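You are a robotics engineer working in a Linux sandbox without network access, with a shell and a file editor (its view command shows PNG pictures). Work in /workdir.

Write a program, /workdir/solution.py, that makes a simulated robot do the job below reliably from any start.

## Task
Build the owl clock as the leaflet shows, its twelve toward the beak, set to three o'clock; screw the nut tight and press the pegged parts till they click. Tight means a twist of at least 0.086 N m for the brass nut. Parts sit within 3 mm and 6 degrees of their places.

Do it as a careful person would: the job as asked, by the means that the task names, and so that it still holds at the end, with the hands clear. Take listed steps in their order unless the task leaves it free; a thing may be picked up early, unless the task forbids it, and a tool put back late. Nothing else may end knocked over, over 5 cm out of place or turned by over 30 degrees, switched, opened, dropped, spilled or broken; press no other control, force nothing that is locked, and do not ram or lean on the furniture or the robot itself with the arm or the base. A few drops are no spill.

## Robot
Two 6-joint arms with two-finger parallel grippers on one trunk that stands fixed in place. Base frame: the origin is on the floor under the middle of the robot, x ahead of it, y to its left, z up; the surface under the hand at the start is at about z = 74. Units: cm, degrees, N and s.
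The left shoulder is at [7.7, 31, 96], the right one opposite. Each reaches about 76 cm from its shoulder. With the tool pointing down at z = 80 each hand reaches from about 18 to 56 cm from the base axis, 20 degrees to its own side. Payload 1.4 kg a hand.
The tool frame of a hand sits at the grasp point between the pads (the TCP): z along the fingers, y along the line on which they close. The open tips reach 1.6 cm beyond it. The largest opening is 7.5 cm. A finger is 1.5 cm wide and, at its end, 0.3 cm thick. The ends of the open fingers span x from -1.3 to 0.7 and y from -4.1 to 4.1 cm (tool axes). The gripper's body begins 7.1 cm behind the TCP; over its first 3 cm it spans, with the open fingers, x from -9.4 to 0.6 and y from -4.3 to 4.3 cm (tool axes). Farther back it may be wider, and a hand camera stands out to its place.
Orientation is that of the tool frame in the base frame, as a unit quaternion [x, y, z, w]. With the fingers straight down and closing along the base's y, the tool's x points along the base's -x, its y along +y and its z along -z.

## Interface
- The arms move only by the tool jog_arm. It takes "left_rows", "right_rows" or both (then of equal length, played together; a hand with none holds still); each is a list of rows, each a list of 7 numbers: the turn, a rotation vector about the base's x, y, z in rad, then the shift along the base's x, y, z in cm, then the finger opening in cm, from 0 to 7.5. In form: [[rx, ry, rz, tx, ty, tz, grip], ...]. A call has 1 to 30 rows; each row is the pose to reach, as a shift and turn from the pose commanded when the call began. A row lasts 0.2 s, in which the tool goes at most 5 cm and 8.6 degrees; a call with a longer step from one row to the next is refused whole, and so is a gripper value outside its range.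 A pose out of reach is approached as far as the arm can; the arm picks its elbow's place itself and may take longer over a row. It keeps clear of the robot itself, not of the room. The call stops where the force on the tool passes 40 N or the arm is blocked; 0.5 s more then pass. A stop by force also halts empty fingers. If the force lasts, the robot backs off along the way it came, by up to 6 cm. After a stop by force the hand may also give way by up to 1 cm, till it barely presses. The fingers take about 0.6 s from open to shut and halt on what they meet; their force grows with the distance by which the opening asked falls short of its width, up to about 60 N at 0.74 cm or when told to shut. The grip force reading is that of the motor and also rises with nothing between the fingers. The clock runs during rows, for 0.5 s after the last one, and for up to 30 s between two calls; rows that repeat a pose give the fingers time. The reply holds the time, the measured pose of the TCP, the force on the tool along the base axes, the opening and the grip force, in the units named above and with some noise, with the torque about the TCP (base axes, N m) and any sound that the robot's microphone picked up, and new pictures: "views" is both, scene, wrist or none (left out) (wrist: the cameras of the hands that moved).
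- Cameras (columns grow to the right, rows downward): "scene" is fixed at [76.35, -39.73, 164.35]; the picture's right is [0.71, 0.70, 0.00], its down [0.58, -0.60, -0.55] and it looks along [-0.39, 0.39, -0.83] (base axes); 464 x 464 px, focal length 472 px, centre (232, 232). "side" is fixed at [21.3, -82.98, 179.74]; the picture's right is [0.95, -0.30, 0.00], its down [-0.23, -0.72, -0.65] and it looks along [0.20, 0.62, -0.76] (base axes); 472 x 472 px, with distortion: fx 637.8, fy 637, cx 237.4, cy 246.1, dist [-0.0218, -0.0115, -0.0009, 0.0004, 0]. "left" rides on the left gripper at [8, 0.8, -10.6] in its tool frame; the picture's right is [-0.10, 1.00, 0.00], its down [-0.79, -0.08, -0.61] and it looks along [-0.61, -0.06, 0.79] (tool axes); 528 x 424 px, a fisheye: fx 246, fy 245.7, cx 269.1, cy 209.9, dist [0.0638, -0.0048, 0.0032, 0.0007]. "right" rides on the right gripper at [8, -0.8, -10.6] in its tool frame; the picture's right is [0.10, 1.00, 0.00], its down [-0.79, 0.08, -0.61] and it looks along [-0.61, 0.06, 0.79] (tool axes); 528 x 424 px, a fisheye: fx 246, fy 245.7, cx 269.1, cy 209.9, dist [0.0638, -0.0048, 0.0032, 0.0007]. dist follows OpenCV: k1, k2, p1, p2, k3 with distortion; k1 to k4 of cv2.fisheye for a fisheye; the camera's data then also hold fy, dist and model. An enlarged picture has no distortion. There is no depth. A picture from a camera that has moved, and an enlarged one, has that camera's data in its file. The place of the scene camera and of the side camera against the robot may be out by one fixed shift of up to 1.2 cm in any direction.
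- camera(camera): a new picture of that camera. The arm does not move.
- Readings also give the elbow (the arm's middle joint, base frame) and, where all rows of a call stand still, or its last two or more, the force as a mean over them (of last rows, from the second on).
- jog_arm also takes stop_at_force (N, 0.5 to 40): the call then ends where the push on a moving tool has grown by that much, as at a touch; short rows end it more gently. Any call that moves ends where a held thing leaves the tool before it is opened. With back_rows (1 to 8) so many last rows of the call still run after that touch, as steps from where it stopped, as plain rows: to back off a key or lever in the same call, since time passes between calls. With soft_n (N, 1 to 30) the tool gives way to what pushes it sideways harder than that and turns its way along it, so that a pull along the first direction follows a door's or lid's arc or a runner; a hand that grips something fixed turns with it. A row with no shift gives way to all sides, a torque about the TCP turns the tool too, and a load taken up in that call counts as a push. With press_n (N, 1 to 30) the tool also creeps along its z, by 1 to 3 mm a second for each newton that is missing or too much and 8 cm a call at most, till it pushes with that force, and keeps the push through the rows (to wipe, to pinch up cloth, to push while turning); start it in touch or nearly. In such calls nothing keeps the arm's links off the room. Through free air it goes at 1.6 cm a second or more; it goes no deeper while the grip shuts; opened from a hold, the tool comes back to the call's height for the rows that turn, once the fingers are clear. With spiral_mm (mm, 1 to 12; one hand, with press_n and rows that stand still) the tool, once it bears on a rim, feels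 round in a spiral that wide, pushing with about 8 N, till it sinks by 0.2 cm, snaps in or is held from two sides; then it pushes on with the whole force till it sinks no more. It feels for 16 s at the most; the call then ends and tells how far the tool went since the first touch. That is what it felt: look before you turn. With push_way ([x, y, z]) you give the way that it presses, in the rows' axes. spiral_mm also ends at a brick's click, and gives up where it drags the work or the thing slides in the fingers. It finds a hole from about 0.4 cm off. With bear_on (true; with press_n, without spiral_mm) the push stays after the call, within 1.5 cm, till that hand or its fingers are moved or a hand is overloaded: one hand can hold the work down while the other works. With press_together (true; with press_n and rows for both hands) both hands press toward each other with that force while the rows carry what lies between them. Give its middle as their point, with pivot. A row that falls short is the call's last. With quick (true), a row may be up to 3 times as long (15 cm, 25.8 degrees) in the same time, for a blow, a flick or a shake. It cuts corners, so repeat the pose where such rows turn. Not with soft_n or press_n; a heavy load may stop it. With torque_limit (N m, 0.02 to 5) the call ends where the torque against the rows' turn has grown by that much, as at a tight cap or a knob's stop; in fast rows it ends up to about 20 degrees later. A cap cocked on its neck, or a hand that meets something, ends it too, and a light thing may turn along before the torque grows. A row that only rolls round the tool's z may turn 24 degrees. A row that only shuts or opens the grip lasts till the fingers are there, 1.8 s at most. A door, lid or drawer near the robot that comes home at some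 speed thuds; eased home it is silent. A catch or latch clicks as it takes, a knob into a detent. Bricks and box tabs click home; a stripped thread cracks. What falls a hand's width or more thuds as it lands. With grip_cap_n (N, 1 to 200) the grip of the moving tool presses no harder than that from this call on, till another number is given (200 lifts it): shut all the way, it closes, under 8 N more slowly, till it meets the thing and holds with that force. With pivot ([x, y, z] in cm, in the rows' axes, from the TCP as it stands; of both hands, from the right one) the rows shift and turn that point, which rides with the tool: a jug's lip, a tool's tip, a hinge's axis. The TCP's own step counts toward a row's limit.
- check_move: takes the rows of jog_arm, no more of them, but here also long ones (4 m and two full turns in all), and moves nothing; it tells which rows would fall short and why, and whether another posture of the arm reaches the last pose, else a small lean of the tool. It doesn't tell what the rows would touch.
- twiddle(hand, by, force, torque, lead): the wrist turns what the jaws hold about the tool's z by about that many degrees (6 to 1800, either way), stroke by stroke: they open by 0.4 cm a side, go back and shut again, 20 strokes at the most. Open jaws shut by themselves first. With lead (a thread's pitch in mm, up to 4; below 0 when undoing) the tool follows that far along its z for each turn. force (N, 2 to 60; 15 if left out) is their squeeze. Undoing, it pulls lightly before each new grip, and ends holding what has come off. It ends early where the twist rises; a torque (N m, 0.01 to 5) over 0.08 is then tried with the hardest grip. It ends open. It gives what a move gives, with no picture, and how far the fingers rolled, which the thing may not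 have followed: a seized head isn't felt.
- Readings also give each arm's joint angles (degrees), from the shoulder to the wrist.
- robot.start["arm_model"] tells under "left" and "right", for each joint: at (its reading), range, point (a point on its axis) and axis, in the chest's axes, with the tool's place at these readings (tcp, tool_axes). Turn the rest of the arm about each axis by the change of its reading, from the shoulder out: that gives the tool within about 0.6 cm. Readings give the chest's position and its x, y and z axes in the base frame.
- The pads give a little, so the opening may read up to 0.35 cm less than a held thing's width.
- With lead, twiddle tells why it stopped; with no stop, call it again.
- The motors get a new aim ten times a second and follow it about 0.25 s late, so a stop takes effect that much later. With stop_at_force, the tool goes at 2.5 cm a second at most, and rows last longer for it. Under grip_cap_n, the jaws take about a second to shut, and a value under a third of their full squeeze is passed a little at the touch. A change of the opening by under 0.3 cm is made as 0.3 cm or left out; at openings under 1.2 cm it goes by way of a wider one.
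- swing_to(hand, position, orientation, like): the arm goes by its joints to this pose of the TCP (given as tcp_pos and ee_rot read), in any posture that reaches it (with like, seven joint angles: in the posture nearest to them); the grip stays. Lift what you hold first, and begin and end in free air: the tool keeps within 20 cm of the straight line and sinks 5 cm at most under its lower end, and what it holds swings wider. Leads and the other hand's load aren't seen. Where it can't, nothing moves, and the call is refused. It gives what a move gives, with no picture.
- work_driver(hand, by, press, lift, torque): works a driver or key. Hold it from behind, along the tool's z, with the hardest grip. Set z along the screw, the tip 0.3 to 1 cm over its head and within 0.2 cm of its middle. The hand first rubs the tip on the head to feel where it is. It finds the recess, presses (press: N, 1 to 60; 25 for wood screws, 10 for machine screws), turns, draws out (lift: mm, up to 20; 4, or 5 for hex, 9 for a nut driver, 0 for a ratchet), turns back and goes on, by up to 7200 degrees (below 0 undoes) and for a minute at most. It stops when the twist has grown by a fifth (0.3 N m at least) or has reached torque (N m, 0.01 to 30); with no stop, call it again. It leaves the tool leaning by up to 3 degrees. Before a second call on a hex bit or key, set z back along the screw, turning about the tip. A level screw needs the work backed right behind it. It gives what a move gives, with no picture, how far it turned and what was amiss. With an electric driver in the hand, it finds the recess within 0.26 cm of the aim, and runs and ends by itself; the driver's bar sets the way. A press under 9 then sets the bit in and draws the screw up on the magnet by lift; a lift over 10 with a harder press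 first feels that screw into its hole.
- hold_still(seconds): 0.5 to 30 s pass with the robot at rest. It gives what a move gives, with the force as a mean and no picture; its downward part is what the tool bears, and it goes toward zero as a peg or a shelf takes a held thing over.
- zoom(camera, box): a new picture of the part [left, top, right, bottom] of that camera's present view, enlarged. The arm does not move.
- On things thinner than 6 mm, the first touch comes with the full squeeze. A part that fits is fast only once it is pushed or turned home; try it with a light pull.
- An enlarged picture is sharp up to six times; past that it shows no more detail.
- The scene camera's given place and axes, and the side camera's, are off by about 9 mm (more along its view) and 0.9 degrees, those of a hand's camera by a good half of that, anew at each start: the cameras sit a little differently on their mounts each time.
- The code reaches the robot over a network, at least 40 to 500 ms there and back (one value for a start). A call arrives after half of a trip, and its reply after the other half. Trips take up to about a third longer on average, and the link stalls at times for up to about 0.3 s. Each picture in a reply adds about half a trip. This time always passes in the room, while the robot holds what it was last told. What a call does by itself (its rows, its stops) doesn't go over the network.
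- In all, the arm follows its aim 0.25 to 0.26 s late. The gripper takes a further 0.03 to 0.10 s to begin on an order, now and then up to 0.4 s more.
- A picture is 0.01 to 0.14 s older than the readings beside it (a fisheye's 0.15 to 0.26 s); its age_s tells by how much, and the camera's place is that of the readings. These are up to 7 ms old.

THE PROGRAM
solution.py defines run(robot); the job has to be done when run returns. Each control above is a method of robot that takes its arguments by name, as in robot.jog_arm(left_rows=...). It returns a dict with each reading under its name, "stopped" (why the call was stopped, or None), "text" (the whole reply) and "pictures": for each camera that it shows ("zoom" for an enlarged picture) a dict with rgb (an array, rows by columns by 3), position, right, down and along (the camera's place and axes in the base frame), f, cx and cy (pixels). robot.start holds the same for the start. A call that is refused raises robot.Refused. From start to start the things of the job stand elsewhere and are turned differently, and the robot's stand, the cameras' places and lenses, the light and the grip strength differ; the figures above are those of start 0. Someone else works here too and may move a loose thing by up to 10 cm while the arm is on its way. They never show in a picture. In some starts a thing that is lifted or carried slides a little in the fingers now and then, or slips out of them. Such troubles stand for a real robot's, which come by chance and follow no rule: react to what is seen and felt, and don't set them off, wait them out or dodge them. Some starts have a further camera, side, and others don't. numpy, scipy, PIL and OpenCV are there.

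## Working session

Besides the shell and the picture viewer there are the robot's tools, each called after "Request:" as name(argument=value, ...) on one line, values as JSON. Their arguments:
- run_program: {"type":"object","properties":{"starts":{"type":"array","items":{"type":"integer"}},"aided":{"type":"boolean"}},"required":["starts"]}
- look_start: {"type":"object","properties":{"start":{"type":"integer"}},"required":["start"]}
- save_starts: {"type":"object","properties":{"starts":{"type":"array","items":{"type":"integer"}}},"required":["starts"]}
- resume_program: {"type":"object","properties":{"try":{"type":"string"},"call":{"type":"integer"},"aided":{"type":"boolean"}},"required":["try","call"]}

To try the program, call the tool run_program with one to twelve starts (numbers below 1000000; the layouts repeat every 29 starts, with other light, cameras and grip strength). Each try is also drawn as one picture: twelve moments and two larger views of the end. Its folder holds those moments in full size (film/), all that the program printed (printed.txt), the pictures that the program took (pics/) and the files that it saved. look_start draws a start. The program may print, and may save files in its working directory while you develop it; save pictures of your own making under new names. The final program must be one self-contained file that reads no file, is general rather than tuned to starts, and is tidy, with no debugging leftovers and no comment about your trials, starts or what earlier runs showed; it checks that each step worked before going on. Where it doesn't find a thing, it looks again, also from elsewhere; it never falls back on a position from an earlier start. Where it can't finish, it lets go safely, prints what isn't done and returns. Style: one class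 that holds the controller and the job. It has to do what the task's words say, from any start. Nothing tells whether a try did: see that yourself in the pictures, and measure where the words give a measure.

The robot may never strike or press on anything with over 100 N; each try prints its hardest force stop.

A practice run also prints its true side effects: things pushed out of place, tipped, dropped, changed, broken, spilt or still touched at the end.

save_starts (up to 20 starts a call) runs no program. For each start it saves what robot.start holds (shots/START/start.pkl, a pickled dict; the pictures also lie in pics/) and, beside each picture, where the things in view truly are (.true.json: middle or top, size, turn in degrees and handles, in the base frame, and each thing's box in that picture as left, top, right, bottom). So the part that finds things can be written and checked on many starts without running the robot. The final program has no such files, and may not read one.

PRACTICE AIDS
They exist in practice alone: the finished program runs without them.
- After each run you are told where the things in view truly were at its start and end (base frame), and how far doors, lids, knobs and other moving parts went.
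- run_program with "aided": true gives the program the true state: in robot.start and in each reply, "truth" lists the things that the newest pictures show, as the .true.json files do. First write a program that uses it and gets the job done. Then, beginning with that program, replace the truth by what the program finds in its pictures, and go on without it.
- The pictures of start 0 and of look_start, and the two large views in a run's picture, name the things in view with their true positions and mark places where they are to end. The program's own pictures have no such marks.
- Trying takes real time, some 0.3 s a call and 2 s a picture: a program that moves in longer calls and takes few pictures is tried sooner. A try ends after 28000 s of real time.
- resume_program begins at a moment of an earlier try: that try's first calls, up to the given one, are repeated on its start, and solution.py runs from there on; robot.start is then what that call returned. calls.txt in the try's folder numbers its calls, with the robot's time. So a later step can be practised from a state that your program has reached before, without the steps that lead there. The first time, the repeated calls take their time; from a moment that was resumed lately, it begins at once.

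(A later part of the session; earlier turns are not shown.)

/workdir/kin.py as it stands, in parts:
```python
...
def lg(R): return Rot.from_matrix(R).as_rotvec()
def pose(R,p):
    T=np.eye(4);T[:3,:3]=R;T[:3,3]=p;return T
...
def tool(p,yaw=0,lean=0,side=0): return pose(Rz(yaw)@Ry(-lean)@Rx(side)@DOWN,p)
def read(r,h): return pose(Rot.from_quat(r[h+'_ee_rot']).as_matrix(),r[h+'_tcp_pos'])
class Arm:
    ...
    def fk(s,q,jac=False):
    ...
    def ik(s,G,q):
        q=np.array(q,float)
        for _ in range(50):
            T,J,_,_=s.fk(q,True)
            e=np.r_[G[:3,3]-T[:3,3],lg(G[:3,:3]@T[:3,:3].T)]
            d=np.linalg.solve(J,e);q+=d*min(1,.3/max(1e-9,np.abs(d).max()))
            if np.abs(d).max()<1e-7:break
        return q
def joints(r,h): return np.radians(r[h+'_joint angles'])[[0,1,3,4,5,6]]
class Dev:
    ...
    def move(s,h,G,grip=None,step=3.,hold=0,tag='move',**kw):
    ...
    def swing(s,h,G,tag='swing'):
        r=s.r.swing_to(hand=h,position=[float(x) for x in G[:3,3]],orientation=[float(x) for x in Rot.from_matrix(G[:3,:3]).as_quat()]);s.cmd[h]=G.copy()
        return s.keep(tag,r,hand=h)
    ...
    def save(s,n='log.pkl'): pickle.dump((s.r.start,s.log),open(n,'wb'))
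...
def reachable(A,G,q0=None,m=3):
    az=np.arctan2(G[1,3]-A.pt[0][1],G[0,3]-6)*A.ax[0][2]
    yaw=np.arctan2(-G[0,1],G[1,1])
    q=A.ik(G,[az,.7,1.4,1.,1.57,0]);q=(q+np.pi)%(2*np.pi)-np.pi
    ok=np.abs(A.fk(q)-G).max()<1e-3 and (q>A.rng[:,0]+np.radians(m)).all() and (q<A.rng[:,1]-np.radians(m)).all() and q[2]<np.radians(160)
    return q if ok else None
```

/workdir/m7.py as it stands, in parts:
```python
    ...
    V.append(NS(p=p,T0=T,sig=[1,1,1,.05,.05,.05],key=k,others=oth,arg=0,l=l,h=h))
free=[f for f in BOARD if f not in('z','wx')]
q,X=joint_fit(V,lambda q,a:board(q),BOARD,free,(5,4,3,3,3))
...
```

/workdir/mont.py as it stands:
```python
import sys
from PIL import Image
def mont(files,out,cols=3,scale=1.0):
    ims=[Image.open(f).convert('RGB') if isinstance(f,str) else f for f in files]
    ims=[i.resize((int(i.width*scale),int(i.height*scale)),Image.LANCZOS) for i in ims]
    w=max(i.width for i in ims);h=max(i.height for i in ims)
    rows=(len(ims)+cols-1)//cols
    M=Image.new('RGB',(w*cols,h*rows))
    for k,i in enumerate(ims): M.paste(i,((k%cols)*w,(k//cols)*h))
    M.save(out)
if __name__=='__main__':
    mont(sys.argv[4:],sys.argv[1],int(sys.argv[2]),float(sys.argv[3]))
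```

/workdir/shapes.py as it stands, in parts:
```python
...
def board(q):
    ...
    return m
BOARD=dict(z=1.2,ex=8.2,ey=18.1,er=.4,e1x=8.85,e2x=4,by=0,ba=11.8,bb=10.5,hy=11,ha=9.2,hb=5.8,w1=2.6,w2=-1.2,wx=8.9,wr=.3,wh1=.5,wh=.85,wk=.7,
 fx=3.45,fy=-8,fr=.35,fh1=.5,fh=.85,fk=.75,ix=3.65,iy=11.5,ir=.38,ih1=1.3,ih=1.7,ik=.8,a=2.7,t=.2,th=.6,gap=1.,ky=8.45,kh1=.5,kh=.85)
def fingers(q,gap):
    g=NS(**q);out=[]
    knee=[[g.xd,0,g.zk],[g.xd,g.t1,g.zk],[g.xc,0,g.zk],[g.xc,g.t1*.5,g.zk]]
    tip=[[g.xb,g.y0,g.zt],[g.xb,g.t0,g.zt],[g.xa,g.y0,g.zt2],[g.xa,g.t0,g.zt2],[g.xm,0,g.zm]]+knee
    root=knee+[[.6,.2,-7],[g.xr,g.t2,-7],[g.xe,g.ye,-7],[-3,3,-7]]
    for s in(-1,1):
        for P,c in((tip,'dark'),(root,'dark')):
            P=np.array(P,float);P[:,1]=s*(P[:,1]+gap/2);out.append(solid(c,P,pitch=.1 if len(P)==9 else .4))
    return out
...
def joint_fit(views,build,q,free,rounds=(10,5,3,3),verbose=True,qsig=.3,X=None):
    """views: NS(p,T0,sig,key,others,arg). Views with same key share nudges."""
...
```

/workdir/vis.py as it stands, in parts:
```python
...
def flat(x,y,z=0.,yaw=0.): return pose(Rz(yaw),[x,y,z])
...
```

View /workdir/tmp/a.png

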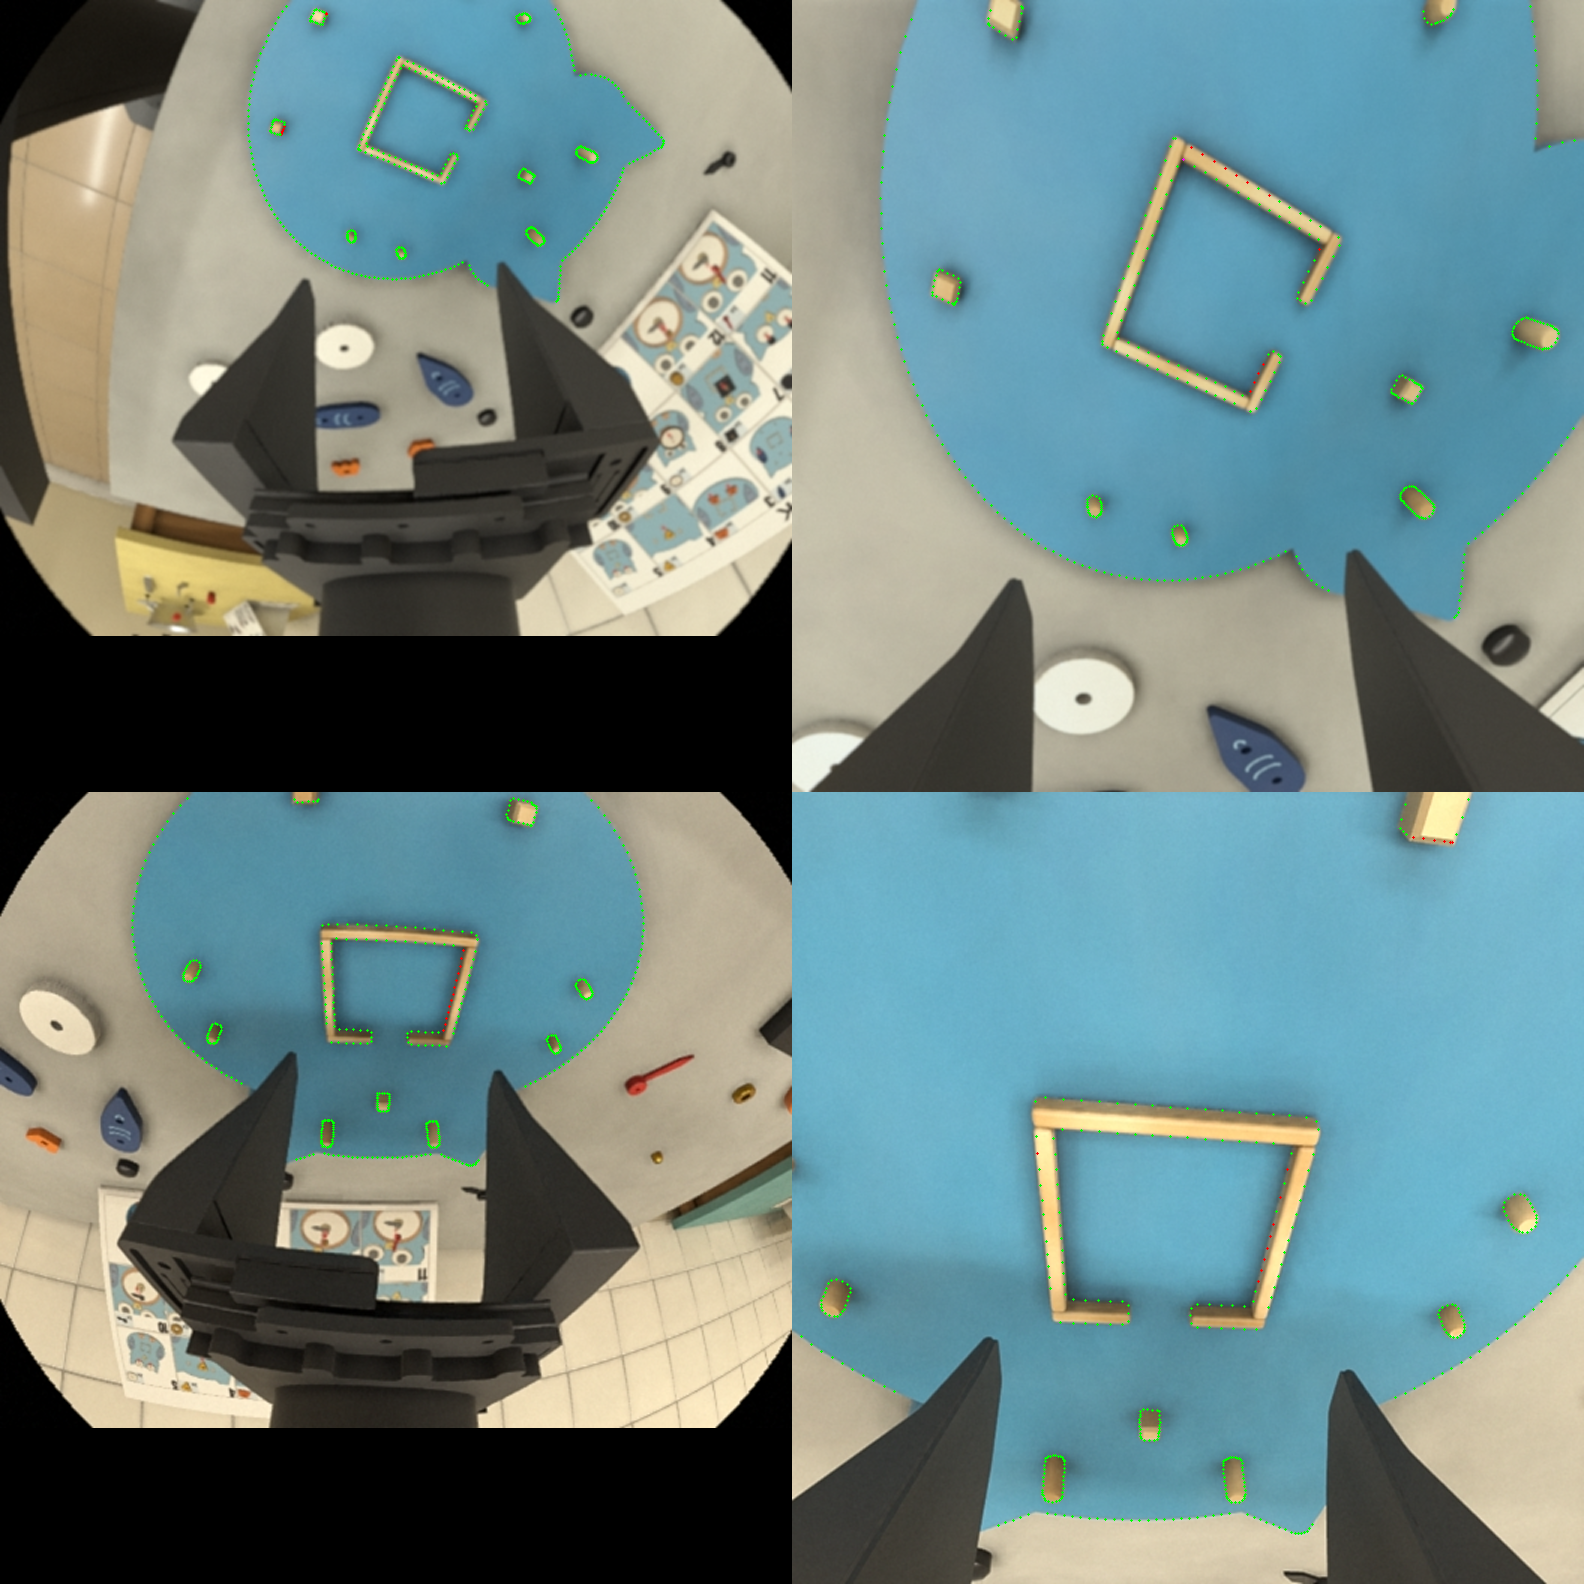

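```bash
cd /workdir; python3 - <<'EOF'
s=open('shapes.py').read()
a=s.index('BOARD=dict');b=s.index('def fingers')
s=s[:a]+"""BOARD=dict(z=1.2,ex=8.2,ey=18.,er=.4,e1x=8.82,e2x=3.95,by=0,ba=11.8,bb=10.5,hy=11,ha=9.2,hb=5.8,w1=2.6,w2=-1.2,wx=8.8,wr=.28,wh1=.67,wh=.9,wk=.8,
 fx=3.4,fy=-8.1,fr=.34,fh1=.6,fh=.9,fk=.8,ix=3.6,iy=11.5,ir=.385,ih1=1.5,ih=1.7,ik=.8,a=2.72,t=.15,th=.63,gap=.92,ky=8.3,kh1=.6,kh=.9)
"""+s[b:]
open('shapes.py','w').write(s)
EOF
sed -i "s/('z','wx')/('z','ba','by')/" m7.py; python3 m7.py | tail -3
cat > m8.py <<'EOF'
from shapes import *
from scipy.optimize import least_squares
st=pickle.load(open('shots/0/start.pkl','rb'))
FQ,MOUNT=pickle.load(open('tmp/fing.pkl','rb'))
q,D=pickle.load(open('tmp/board.pkl','rb'))
B=flat(42.3,11.5,74,-82)@flat(0,-3.95)
for h in('left','right'):
    A=Arm(st,h);print(h)
    for hh,s,cmd,Cg,T in D:
        if hh!=h:continue
        Tt=B@T@inv(MOUNT[h]);Tr=read(s,h);q0=joints(s,h);qr=A.ik(Tr,q0);qt=A.ik(Tt,q0);qc=A.ik(cmd,q0)
        print(np.degrees(q0).round(0),(Tt[:3,3]-Tr[:3,3]).round(2),'true-read',np.degrees(qt-qr).round(2),'cmd-read',np.degrees(qc-qr).round(1))
EOF
python3 m8.py
```

```text
{'z': 1.2, 'ex': 8.199, 'ey': 17.955, 'er': 0.433, 'e1x': 8.818, 'e2x': 4.01, 'by': 0.0, 'ba': 11.8, 'bb': 10.5, 'hy': 11.002, 'ha': 9.2, 'hb': 5.802, 'w1': 2.603, 'w2': -1.206, 'wx': 8.82, 'wr': 0.279, 'wh1': 0.675, 'wh': 0.893, 'wk': 0.795, 'fx': 3.411, 'fy': -8.111, 'fr': 0.341, 'fh1': 0.573, 'fh': 0.896, 'fk': 0.815, 'ix': 3.607, 'iy': 11.514, 'ir': 0.384, 'ih1': 1.509, 'ih': 1.71, 'ik': 0.804, 'a': 2.724, 't': 0.151, 'th': 0.634, 'gap': 0.922, 'ky': 8.314, 'kh1': 0.63, 'kh': 0.908}
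fish [ 0.023 -0.005  0.048] 0.2792778810315973
zoom [-0.039 -0.003 -0.083] 0.3043208530280187
left
[ 24.  56.  42.  82.  76. -97.] [-0.16  0.94  0.02] true-read [-0.35  3.36 -6.4   5.01  1.53  4.29] cmd-read [ 0.5  1.3  0.  -0.1 -0.7 -0.9]
[16. 46. 75. 70. 87.  2.] [0.33 0.04 0.07] true-read [-0.2   2.69 -4.29  3.53  1.03  3.93] cmd-read [-0.4 -2.   0.4 -0.4  0.9  0.8]
[ 42.  38.  77.  61.  97. -14.] [ 0.13  0.68 -0.19] true-read [-0.65  1.89 -2.35  2.81  1.42  3.74] cmd-read [ 0.1 -1.6  0.9 -0.9  1.1 -0.9]
[ 34.  15. 115.  43.  81. -78.] [-0.21  0.87 -0.28] true-read [-0.45  1.49 -1.36  2.23  1.37  3.7 ] cmd-read [-0.4 -1.5  0.7 -0.7 -0.5 -0.7]
[  7.  21. 103.  62.  83.  79.] [ 0.39  0.4  -0.15] true-read [-0.32  1.45 -1.81  1.94  1.07  3.75] cmd-read [-0.6  1.3 -1.5  1.2  0.5  0.8]
[ 46.  42.  66.  70. 108. 101.] [ 0.69  0.82 -0.15] true-read [-0.64  1.49 -2.17  2.71  1.65  3.66] cmd-read [-0.1  2.1 -2.4  1.5  1.   0.8]
[ 25.  48.  58.  68.  78. -96.] [-0.37  0.62 -0.12] true-read [ 0.07  2.32 -4.16  4.16  1.45  4.23] cmd-read [-0.3  1.4 -0.6 -0.7 -0.7 -0.9]
[  9.  48.  60.  69.  74. -59.] [-0.25  0.05 -0.06] true-read [ 0.25  3.18 -5.39  4.51  1.31  4.3 ] cmd-read [-0.2 -1.3  0.2  1.1 -0.8  0.7]
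[ 39.  63.  35.  82.  94. -88.] [-0.01  0.81 -0.08] true-read [-0.23  5.41 -9.99  6.86  1.54  4.24] cmd-read [ 0.2  0.7  0.8 -0.2  0.9 -0.5]
[ 25.  20. 110.  49. 100.  82.] [ 0.36  0.54 -0.14] true-read [-0.51  1.48 -1.77  2.33  1.27  3.64] cmd-read [-0.7 -1.5  0.5 -0.6  0.5  0.6]
[34. 62. 36. 69. 93. 14.] [ 0.3   0.65 -0.18] true-read [ -0.57   5.63 -10.67   7.37   1.71   4.07] cmd-read [ 0.2  0.9 -0.1  0.5 -0.7 -1.1]
[ 14.  42.  69.  68.  87. -21.] [-0.09  0.18 -0.11] true-read [-0.2   2.7  -3.92  3.57  1.07  4.11] cmd-read [ 0.  -1.6  0.2 -0.4 -0.6 -0.9]
[43. 45. 69. 67. 91. -6.] [0.18 0.49 0.01] true-read [-0.4   2.28 -3.53  3.62  1.69  3.89] cmd-read [-0.2  1.9  0.2 -0.4  0.9  0.9]
[19. 66. 37. 80. 82. 15.] [0.36 0.42 0.06] true-read [ -0.51   6.26 -12.24   7.83   1.36   3.82] cmd-read [-0.   2.4 -3.   1.8 -0.7  0.6]
[ 11.  28. 100.  45.  94.  79.] [ 0.31  0.32 -0.24] true-read [-0.18  1.91 -2.6   2.99  1.    4.1 ] cmd-read [-0.4 -1.2  0.6 -1.1  0.6  0.9]
[ 16.  62.  41.  77.  80. 105.] [ 0.44  0.87 -0.31] true-read [-0.48  3.63 -6.87  5.31  1.59  4.08] cmd-read [ 0.5  3.1 -4.5  2.6 -1.   0.8]
[ 26.  36.  92.  63.  86. 114.] [ 0.63  0.98 -0.29] true-read [-0.84  1.57 -2.14  2.6   1.63  3.83] cmd-read [ 0.3 -1.7  0.6 -0.7  0.6  0.7]
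[ 24.  41.  73.  62.  97. -26.] [-0.06  0.17  0.05] true-read [-0.17  2.46 -4.03  3.84  0.94  3.86] cmd-read [-0.3  1.6 -1.6 -0.3  0.9 -0.7]
[  8.  17. 106.  50.  84. -27.] [-0.16  0.03 -0.1 ] true-read [ 0.04  1.99 -2.23  2.43  1.09  4.26] cmd-read [-0.  -1.2  0.4 -0.5 -0.7 -0.7]
[ 27.  24. 110.  21.  95.  22.] [ 0.31  0.55 -0.25] true-read [-0.84  1.54 -2.17  2.74  0.99  3.67] cmd-read [ 0.3  1.3  0.8 -1.   1.   1. ]
[17. 37. 90. 52. 90.  4.] [0.22 0.13 0.07] true-read [-0.17  2.06 -3.33  3.22  1.3   4.01] cmd-read [-0.3  1.5 -1.6  1.3 -0.3 -0.8]
[41. 28. 95. 43. 94. 11.] [ 0.16  0.61 -0.32] true-read [-0.61  1.51 -1.67  2.44  1.37  3.43] cmd-read [ 0.2 -0.7 -0.2 -0.3  1.2  1. ]
[ 13.  46.  61.  63.  76. -41.] [-0.15  0.32  0.01] true-read [-0.2   3.07 -5.5   4.78  1.25  4.22] cmd-read [ 0.5  1.4 -0.3  0.2 -0.7 -1. ]
[  6.  15. 112.  55.  96.  77.] [ 0.28  0.26 -0.15] true-read [-0.08  1.68 -1.81  2.08  1.05  4.09] cmd-read [-0.5 -1.   0.6 -1.   0.7  0.8]
[38. 47. 61. 83. 89. 56.] [ 0.67  0.45 -0.19] true-read [-0.39  2.42 -3.77  3.31  2.29  4.27] cmd-read [-0.2  2.3 -2.5  1.5 -0.6 -1.1]
[ 21.  24. 112.  39.  85.  77.] [ 0.38  0.57 -0.36] true-read [-0.48  1.59 -1.85  2.45  1.5   3.66] cmd-read [-0.4 -1.1 -0.2 -0.4 -0.8  0.7]
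[42. 43. 75. 66. 97. 53.] [ 0.78  0.62 -0.1 ] true-read [-0.9   1.78 -2.74  2.77  1.73  3.71] cmd-read [ 0.3  1.9 -1.9  1.   0.8 -0.9]
[ 16.  44.  65.  67. 113. 102.] [ 0.29  0.37 -0.04] true-read [ 0.07  2.38 -4.01  3.89  1.43  4.14] cmd-read [-0.   1.3 -2.1  1.1  1.   0.6]
[28. 36. 95. 50. 84. 55.] [ 0.53  0.71 -0.26] true-read [-0.85  1.83 -2.47  2.98  1.7   3.77] cmd-read [ 0.5 -1.3  0.  -0.6 -0.8 -0.8]
[38. 35. 82. 54. 96. 75.] [ 0.58  0.86 -0.43] true-read [-0.86  1.69 -2.07  2.82  1.43  3.54] cmd-read [ 0.2 -1.5 -1.   0.9  0.8  0.9]
right
[ 52.  68.  30.  80. 100.  37.] [ 0.31  0.05 -0.2 ] true-read [ 0.81  3.42 -6.2   2.88  2.46 -2.99] cmd-read [-0.1  1.7 -1.7  0.5  0.9  0.6]
[42. 45. 73. 59. 84. 35.] [ 0.38 -0.21 -0.4 ] true-read [ 0.76  1.   -1.3   0.44  2.8  -2.8 ] cmd-read [-0.1 -1.4  0.5 -0.4 -1.  -0.7]
[ 53.  56.  40.  66.  78. -55.] [ 0.35  0.3  -0.15] true-read [ 0.91  1.77 -2.9   1.38  2.86 -2.72] cmd-read [ 0.4  2.1 -2.   1.1 -0.8 -0.6]
[ 54.  63.  39.  77.  97. -11.] [ 0.58  0.18 -0.09] true-read [ 0.7   2.41 -4.04  1.73  2.61 -2.7 ] cmd-read [ 0.5  1.8 -1.6  0.8  1.   0.7]
[50. 62. 34. 80. 98. 65.] [ 0.07  0.03 -0.31] true-read [ 0.93  2.07 -3.46  1.52  2.55 -2.83] cmd-read [-0.2 -0.  -0.9  0.7  0.7  0.9]
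[ 50.  40.  74.  64.  98. -68.] [ 0.18  0.51 -0.03] true-read [ 1.27  0.8  -0.55 -0.06  2.54 -2.58] cmd-read [-0.5 -2.1  1.  -0.8  0.5 -1. ]
[37. 40. 75. 57. 95. 70.] [ 0.04 -0.14 -0.28] true-read [ 0.87  0.52 -0.5   0.    2.51 -2.93] cmd-read [-0.6 -1.3  0.2 -0.6 -0.8  0.5]
[35. 63. 38. 71. 98. 88.] [-0.06  0.06 -0.14] true-read [ 0.76  1.3  -2.42  1.15  2.1  -2.95] cmd-read [-0.2  1.9 -2.5  1.5  1.   1.2]
[50. 55. 61. 48. 95. 45.] [ 0.38 -0.24 -0.4 ] true-read [ 0.52  1.31 -1.76  0.81  2.51 -3.23] cmd-read [-0.1 -2.1  0.3 -0.4 -0.6 -0.8]
[41. 54. 47. 77. 86. 76.] [ 0.02 -0.09 -0.51] true-read [ 0.9   0.68 -0.64 -0.17  2.7  -2.81] cmd-read [-0.3 -1.5 -1.7  1.1 -0.8  0.9]
[51. 64. 32. 75. 93. 40.] [ 0.43 -0.16 -0.26] true-read [ 0.52  2.39 -4.25  1.98  2.46 -3.  ] cmd-read [ 0.2  1.1 -0.5 -0.8  0.8 -0.9]
[ 44.  56.  46.  70.  76. -70.] [ 0.14  0.45 -0.23] true-read [ 1.32  1.05 -1.38  0.4   2.96 -2.5 ] cmd-read [-0.4 -2.6  1.7 -1.2 -0.8 -0.8]
[ 41.  52.  61.  59.  68. -83.] [ 0.08  0.39 -0.25] true-read [ 1.26  0.62 -0.72  0.17  2.87 -2.51] cmd-read [-0.3 -2.1  0.8 -0.5 -0.9 -1. ]
[ 47.  56.  51.  66.  73. -72.] [ 0.16  0.41 -0.12] true-read [ 1.19  0.81 -1.27  0.44  2.84 -2.53] cmd-read [-0.1  1.9 -2.1  1.2  0.7  0.6]
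[ 42.  43.  62.  66.  87. -74.] [ 0.12  0.5  -0.02] true-read [ 1.26  0.68 -0.72  0.13  2.51 -2.42] cmd-read [-0.1  0.  -0.6 -0.2  0.8 -0.8]
[ 53.  60.  32.  76.  80. -15.] [ 0.49  0.12 -0.27] true-read [ 0.85  2.71 -4.85  2.26  3.01 -2.78] cmd-read [ 0.2  2.  -1.8  1.  -0.6  0.9]
[ 40.  30.  94.  52.  87. 104.] [-0.13 -0.18 -0.38] true-read [ 0.83  0.23  0.02 -0.29  2.44 -2.99] cmd-read [-0.5 -1.5  0.3 -0.3  0.7  0.6]
[ 31.  53.  57.  76.  87. 104.] [ 0.14 -0.24 -0.25] true-read [ 0.41  0.34 -0.45 -0.3   2.31 -3.04] cmd-read [-0.1  0.8 -0.3  0.2 -0.7  0.3]
[ 43.  53.  55.  74.  82. -83.] [ 0.33  0.21 -0.07] true-read [ 0.96  0.5  -0.51 -0.07  2.83 -2.29] cmd-read [ 0.3 -0.7 -0.4 -0.5 -0.8 -0.9]
[30. 43. 73. 57. 84. 94.] [-0.18 -0.05 -0.44] true-read [ 0.8   0.26 -0.01 -0.35  2.26 -3.02] cmd-read [-0.3 -2.   0.6 -0.6  0.6  1.2]
[40. 30. 93. 34. 90.  7.] [ 0.38 -0.13 -0.1 ] true-read [ 0.78  0.72 -0.96  0.46  2.52 -2.84] cmd-read [ 0.3 -2.   1.1 -1.   0.9 -0.9]
[42. 56. 47. 84. 87. 61.] [ 0.49 -0.24 -0.35] true-read [ 0.48  1.08 -1.72  0.22  2.69 -2.8 ] cmd-read [ 0.3  1.3 -0.5  0.1 -0.9  0.9]
[ 47.  44.  67.  64.  83. -36.] [ 0.45  0.12 -0.21] true-read [ 0.94  0.88 -0.92  0.1   2.85 -2.42] cmd-read [ 0.2 -2.2  1.1 -0.9 -1.  -1. ]
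[ 53.  59.  42.  68.  85. -33.] [ 0.33  0.28 -0.19] true-read [ 0.96  2.02 -3.28  1.58  2.67 -2.77] cmd-read [ 0.1  0.9 -0.9  0.8  0.8  0.7]
[ 42.  59.  42.  72.  98. -71.] [0.17 0.6  0.04] true-read [ 1.16  1.06 -1.41  0.33  2.37 -2.51] cmd-read [ 0.1  0.2  1.   0.6  1.1 -0.6]
[ 43.  38.  88.  44.  78. -67.] [ 0.4   0.11 -0.07] true-read [ 0.97  0.44 -0.4  -0.09  2.92 -2.59] cmd-read [ 0.1 -2.2  2.1 -1.7 -1.   0.4]
[39. 32. 85. 59. 94. 81.] [-0.02 -0.13 -0.31] true-read [ 0.89  0.4  -0.2  -0.26  2.34 -2.87] cmd-read [-0.5 -1.6 -1.3  0.9  0.8  0.8]
[ 40.  53.  50.  77. 108.  88.] [ 0.2  -0.22  0.  ] true-read [ 0.5   0.71 -1.19  0.42  2.35 -2.78] cmd-read [ 0.4  0.4  0.7 -0.5  1.1  0.7]
[42. 45. 74. 67. 94. 86.] [ 0.31 -0.38 -0.31] true-read [ 0.42  0.62 -0.63 -0.01  2.63 -2.76] cmd-read [ 0.2 -2.   0.7 -0.4 -0.8 -0.7]
[ 52.  58.  44.  60.  95. -11.] [ 0.43  0.1  -0.04] true-read [ 0.72  2.02 -3.45  1.77  2.58 -2.86] cmd-read [ 0.2  1.   0.2 -1.4  0.9 -0.9]
```

```bash
cd /workdir; cat > m9.py <<'EOF'
from shapes import *
from scipy.optimize import least_squares
st=pickle.load(open('shots/0/start.pkl','rb'))
FQ,MOUNT=pickle.load(open('tmp/fing.pkl','rb'))
q,D=pickle.load(open('tmp/board.pkl','rb'))
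def torq(A,q):
    T,J,P,Ax=A.fk(q,True)
    ms=[(1,(P[1]+P[2])/2,1.47),(2,(P[2]+P[3])/2,.98),(3,(P[3]+P[4])/2,.47),(4,P[5],.4),(5,P[5]+T[:3,2]*3,.7)]
    return np.array([sum(np.cross(c-P[i],[0,0,-9.81*m])@Ax[i] for k,c,m in ms if k>=i)/100 for i in range(6)])
for h in('left','right'):
    A=Arm(st,h);print(h);S=[]
    for hh,s,cmd,Cg,T in D:
        if hh!=h:continue
        Tr=read(s,h);q0=joints(s,h);qr=A.ik(Tr,q0);qc=A.ik(cmd,q0)
        S.append((qr,qc,T@inv(MOUNT[h]),torq(A,qr),Tr,A.fk(q0)))
    print('fk vs read',np.std([s[4][:3,3]-s[5][:3,3] for s in S],0),np.mean([s[4][:3,3]-s[5][:3,3] for s in S],0))
    for name,use in(('tool',[0]),('tool+off',[0,1]),('tool+off+sag',[0,1,2]),('+backlash',[0,1,2,3]),('tool+sag+bl',[0,2,3]),('off+sag+bl',[1,2,3])):
        mask=np.r_[np.repeat([k in use for k in range(4)],6),1,1,1]
        def res(x,prior=True):
            y=x*mask;B=flat(42.3+y[24],11.5+y[25],74,-82+y[26])@flat(0,-3.95);r=[]
            for qr,qc,T,tau,_,_ in S:
                M=A.fk(qr+np.radians(y[6:12]+y[12:18]*tau+y[18:24]*np.tanh(np.degrees(qc-qr)/.3)))@pose(rv(np.radians(y[3:6])),y[:3]);Tt=B@T
                r.append(np.r_[Tt[:3,3]-M[:3,3],np.degrees(lg(Tt[:3,:3]@M[:3,:3].T))])
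            r=np.array(r)
            return np.r_[(r/[.05,.05,.05,.15,.15,.15]).ravel(),x/np.r_[1,1,1,5,5,5,[1]*6,[.5]*6,[.5]*6,.05,.05,.5]] if prior else r
        s=least_squares(res,np.zeros(27));print(name,'res',res(s.x,False).std(0).round(3))
        if name in('+backlash','tool+off+sag'):print((s.x*mask)[:24].reshape(4,6).round(2),s.x[24:])
EOF
python3 m9.py
```

```text
left
fk vs read [0.02  0.024 0.027] [ 0.    -0.009  0.006]
tool res [0.149 0.25  0.141 0.8   1.001 0.235]
tool+off res [0.081 0.152 0.106 0.269 0.224 0.192]
tool+off+sag res [0.072 0.152 0.088 0.281 0.188 0.193]
[[-0.2  -0.31 -0.19  0.06 -0.05 -4.13]
 [-0.41  1.07 -0.97  1.56  1.38  0.19]
 [-0.   -0.06  0.22  0.37  0.37  0.  ]
 [ 0.   -0.    0.    0.   -0.   -0.  ]] [-0.551  0.273  0.41 ]
+backlash res [0.053 0.099 0.069 0.275 0.157 0.131]
[[-0.19 -0.3  -0.15  0.04 -0.05 -4.32]
 [-0.4   0.79 -1.22  1.66  1.39  0.2 ]
 [ 0.   -0.03  0.23  0.45 -0.46 -0.  ]
 [-0.24 -0.11 -0.01 -0.03 -0.12 -0.04]] [-0.516  0.252  0.593]
tool+sag+bl res [0.138 0.102 0.117 0.448 0.543 0.145]
off+sag+bl res [0.11  0.137 0.072 0.278 0.176 0.14 ]
right
fk vs read [0.028 0.02  0.031] [-0.009  0.002  0.008]
tool res [0.141 0.154 0.124 0.733 0.631 0.208]
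tool+off res [0.124 0.103 0.07  0.163 0.168 0.191]
tool+off+sag res [0.118 0.104 0.067 0.144 0.119 0.19 ]
[[-0.18 -0.22  0.02  0.04  0.11 -2.64]
 [ 0.86 -0.2  -0.38 -0.6   2.56 -0.12]
 [ 0.    0.01  0.17  0.48  0.85 -0.  ]
 [ 0.    0.   -0.    0.    0.    0.  ]] [-0.123 -0.144  0.001]
+backlash res [0.06  0.051 0.052 0.132 0.094 0.123]
[[-0.21 -0.2  -0.06  0.03  0.12 -2.66]
 [ 0.85 -0.39 -0.59 -0.6   2.58 -0.12]
 [ 0.    0.05  0.17  0.38  0.29  0.  ]
 [-0.23 -0.08 -0.01 -0.03 -0.15  0.01]] [-0.081 -0.096  0.018]
tool+sag+bl res [0.081 0.139 0.105 0.726 0.604 0.154]
off+sag+bl res [0.13  0.123 0.063 0.209 0.124 0.13 ]
```

```bash
cd /workdir
cat > solution.py <<'EOF'
import sys,os,time
sys.path.insert(0,'/workdir')
from kin import *
def run(robot):
    d=Dev(robot);h='left';A=Arm(robot.start,h)
    G=tool([42,14,82],-10);d.swing(h,G);qc=reachable(A,G)
    d.move(h,G,hold=3)
    for j,band in enumerate([.6,1.8,1.3,1.,.9,.9]):
        for sg in(1,-1):
            q=qc.copy();q[j]+=sg*np.radians(band+1.);d.move(h,A.fk(q),hold=1,tag=('pre',j,sg))
            for k in range(12):
                q[j]+=sg*np.radians(.06);d.move(h,A.fk(q),hold=1,tag=('step',j,sg))
        d.move(h,G,hold=1)
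    d.save()
EOF
cat > m10.py <<'EOF'
from kin import *
import sys
st,log=pickle.load(open(sys.argv[1]+'/log.pkl','rb'));h='left';A=Arm(st,h)
def est(s):
    q=joints(s,h);q0=q.copy();Tr=read(s,h)
    T,J,_,_=A.fk(q,True);e=np.r_[Tr[:3,3]-T[:3,3],lg(Tr[:3,:3]@T[:3,:3].T)];W=np.r_[[1/.005]*3,[1/np.radians(.04)]*3]
    return q+np.linalg.lstsq(np.vstack([J*W[:,None],np.eye(6)/np.radians(.03)]),np.r_[e*W,np.zeros(6)])[0]
rows={};X=[];Y=[]
for l in log:
    s=l['state'];q=est(s);qc=A.ik(l['cmd'][h],q);J=A.fk(q,True)[1]
    tau=J.T@np.r_[np.array(s[h+'_contact_force'])/100,s[h+'_ft_torque']];X.append(np.degrees(qc-q));Y.append(tau)
    if isinstance(l['tag'],tuple):rows.setdefault(l['tag'][1:],[]).append(np.degrees(np.r_[q[l['tag'][1]],(qc-q)[l['tag'][1]]]))
for k,v in rows.items():
    v=np.array(v);print(k,'moves',np.diff(v[:,0]).round(2),'lag',v[:,1].round(2)[[0,3,6,9,12]])
X=np.array(X);Y=np.array(Y)
for j in range(6):
    c=np.polyfit(X[:,j],Y[:,j],1);print(j,c,(Y[:,j]-np.polyval(c,X[:,j])).std()/abs(c[0]))
EOF
```

```text
(no output)
```

Request:
run_program(starts=[0], aided=true)

```text
start 0: the program ran to its end; ended at 184 s after 164 calls; force stops 0; side effects: none; picture: runs/008_start0/film.png
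truly, at the start (base frame, cm): owl board middle [42.3, 11.5, 75.4], turned -82.0 degrees; clock face middle [35.6, 58.2, 74.7], turned -36.0 degrees; eye disc middle [43.1, -7.9, 74.4], turned 108.0 degrees; eye disc middle [34.0, -17.5, 74.4], turned -165.0 degrees; clock movement middle [32.5, 40.9, 76.6], turned -1.0 degrees; brass nut middle [41.3, 44.9, 74.4], turned 159.0 degrees; hour hand middle [64.0, 26.0, 74.4], turned -113.0 degrees; minute hand middle [41.4, 31.7, 74.4], turned 53.0 degrees; centre cap middle [53.8, 44.8, 74.5], turned -7.0 degrees; owl wing middle [54.6, -8.1, 74.4], turned -112.0 degrees; owl pupil middle [64.0, -11.4, 74.7], turned 104.0 degrees; owl foot middle [60.0, -19.7, 74.5], turned 34.0 degrees; owl wing middle [46.9, -17.6, 74.4], turned -60.0 degrees; owl pupil middle [63.0, 5.2, 74.7], turned -121.0 degrees; owl foot middle [53.1, -27.2, 74.5], turned -144.0 degrees; owl beak middle [38.1, -36.2, 74.6], turned 2.0 degrees
truly, at the end (base frame, cm): owl board middle [42.3, 11.5, 75.4], turned -82.0 degrees; clock face middle [35.6, 58.2, 74.7], turned -36.0 degrees; eye disc middle [43.1, -7.9, 74.4], turned 108.0 degrees; eye disc middle [34.0, -17.5, 74.4], turned -165.0 degrees; clock movement middle [32.5, 40.9, 76.6], turned -1.0 degrees; brass nut middle [41.3, 44.9, 74.4], turned 159.0 degrees; hour hand middle [64.0, 26.0, 74.4], turned -113.0 degrees; minute hand middle [41.4, 31.7, 74.4], turned 53.0 degrees; centre cap middle [53.8, 44.8, 74.5], turned -7.0 degrees; owl wing middle [54.6, -8.1, 74.4], turned -112.0 degrees; owl pupil middle [64.0, -11.4, 74.7], turned 104.0 degrees; owl foot middle [60.0, -19.7, 74.5], turned 34.0 degrees; owl wing middle [46.9, -17.6, 74.4], turned -60.0 degrees; owl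 pupil middle [63.0, 5.2, 74.7], turned -121.0 degrees; owl foot middle [53.1, -27.2, 74.5], turned -144.0 degrees; owl beak middle [38.1, -36.2, 74.6], turned 2.0 degrees
```

```bash
cd /workdir; python3 m10.py $(ls -d runs/* | tail -1)
```

```text
(0, 1) moves [0.17 0.05 0.02 0.17 0.02 0.09 0.01 0.09 0.08 0.01 0.11 0.09] lag [0.63 0.57 0.46 0.47 0.43]
(0, -1) moves [-0.04 -0.02 -0.02 -0.01 -0.01 -0.01 -0.02 -0.03 -0.08 -0.07 -0.02 -0.06] lag [-0.13 -0.23 -0.38 -0.42 -0.45]
(1, 1) moves [ 0.01  0.01  0.    0.03 -0.01  0.02  0.02  0.03  0.01  0.03 -0.02  0.09] lag [0.9  1.06 1.2  1.33 1.41]
(1, -1) moves [-0.01 -0.01  0.01 -0.02 -0.02 -0.   -0.02 -0.03 -0.02 -0.02 -0.03 -0.01] lag [-1.08 -1.24 -1.39 -1.5  -1.62]
(2, 1) moves [ 0.05  0.04  0.03  0.04  0.31  0.01 -0.02  0.01  0.03  0.01  0.01  0.05] lag [-0.01  0.06 -0.11  0.05  0.15]
(2, -1) moves [-0.31 -0.06 -0.07 -0.01 -0.41 -0.01  0.    0.   -0.01 -0.06 -0.12 -0.1 ] lag [-1.13 -0.87 -0.62 -0.79 -0.69]
(3, 1) moves [ 0.02 -0.    0.03 -0.    0.05  0.02  0.    0.23  0.05  0.   -0.    0.54] lag [0.75 0.88 0.99 0.89 0.53]
(3, -1) moves [-0.11  0.01  0.    0.02 -0.03 -0.01 -0.   -0.01  0.   -0.6  -0.08  0.01] lag [-0.81 -0.89 -1.05 -1.22 -0.72]
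(4, 1) moves [ 0.08  0.    0.02  0.28  0.05  0.    0.04  0.01 -0.02  0.33  0.   -0.03] lag [0.77 0.85 0.7  0.85 0.73]
(4, -1) moves [-0.19 -0.01  0.   -0.02  0.    0.    0.   -0.5   0.01  0.01 -0.01 -0.  ] lag [-0.8  -0.79 -0.95 -0.63 -0.81]
(5, 1) moves [ 0.06  0.    0.    0.12  0.    0.08  0.13  0.    0.    0.24 -0.01  0.  ] lag [1.07 1.19 1.17 1.22 1.17]
(5, -1) moves [-0.09 -0.01  0.   -0.3  -0.06  0.01 -0.01  0.01 -0.04  0.02 -0.05 -0.08] lag [-0.5  -0.59 -0.42 -0.56 -0.64]
0 [-0.554  0.046] 0.40281332470113734
1 [-0.105 -0.035] 4.618128291292523
2 [-1.959  0.014] 0.4075594213804542
3 [-0.303  0.336] 2.2387171477424896
4 [-0.097  0.037] 1.113361205812206
5 [-0.046 -0.02 ] 1.1576424148943
```

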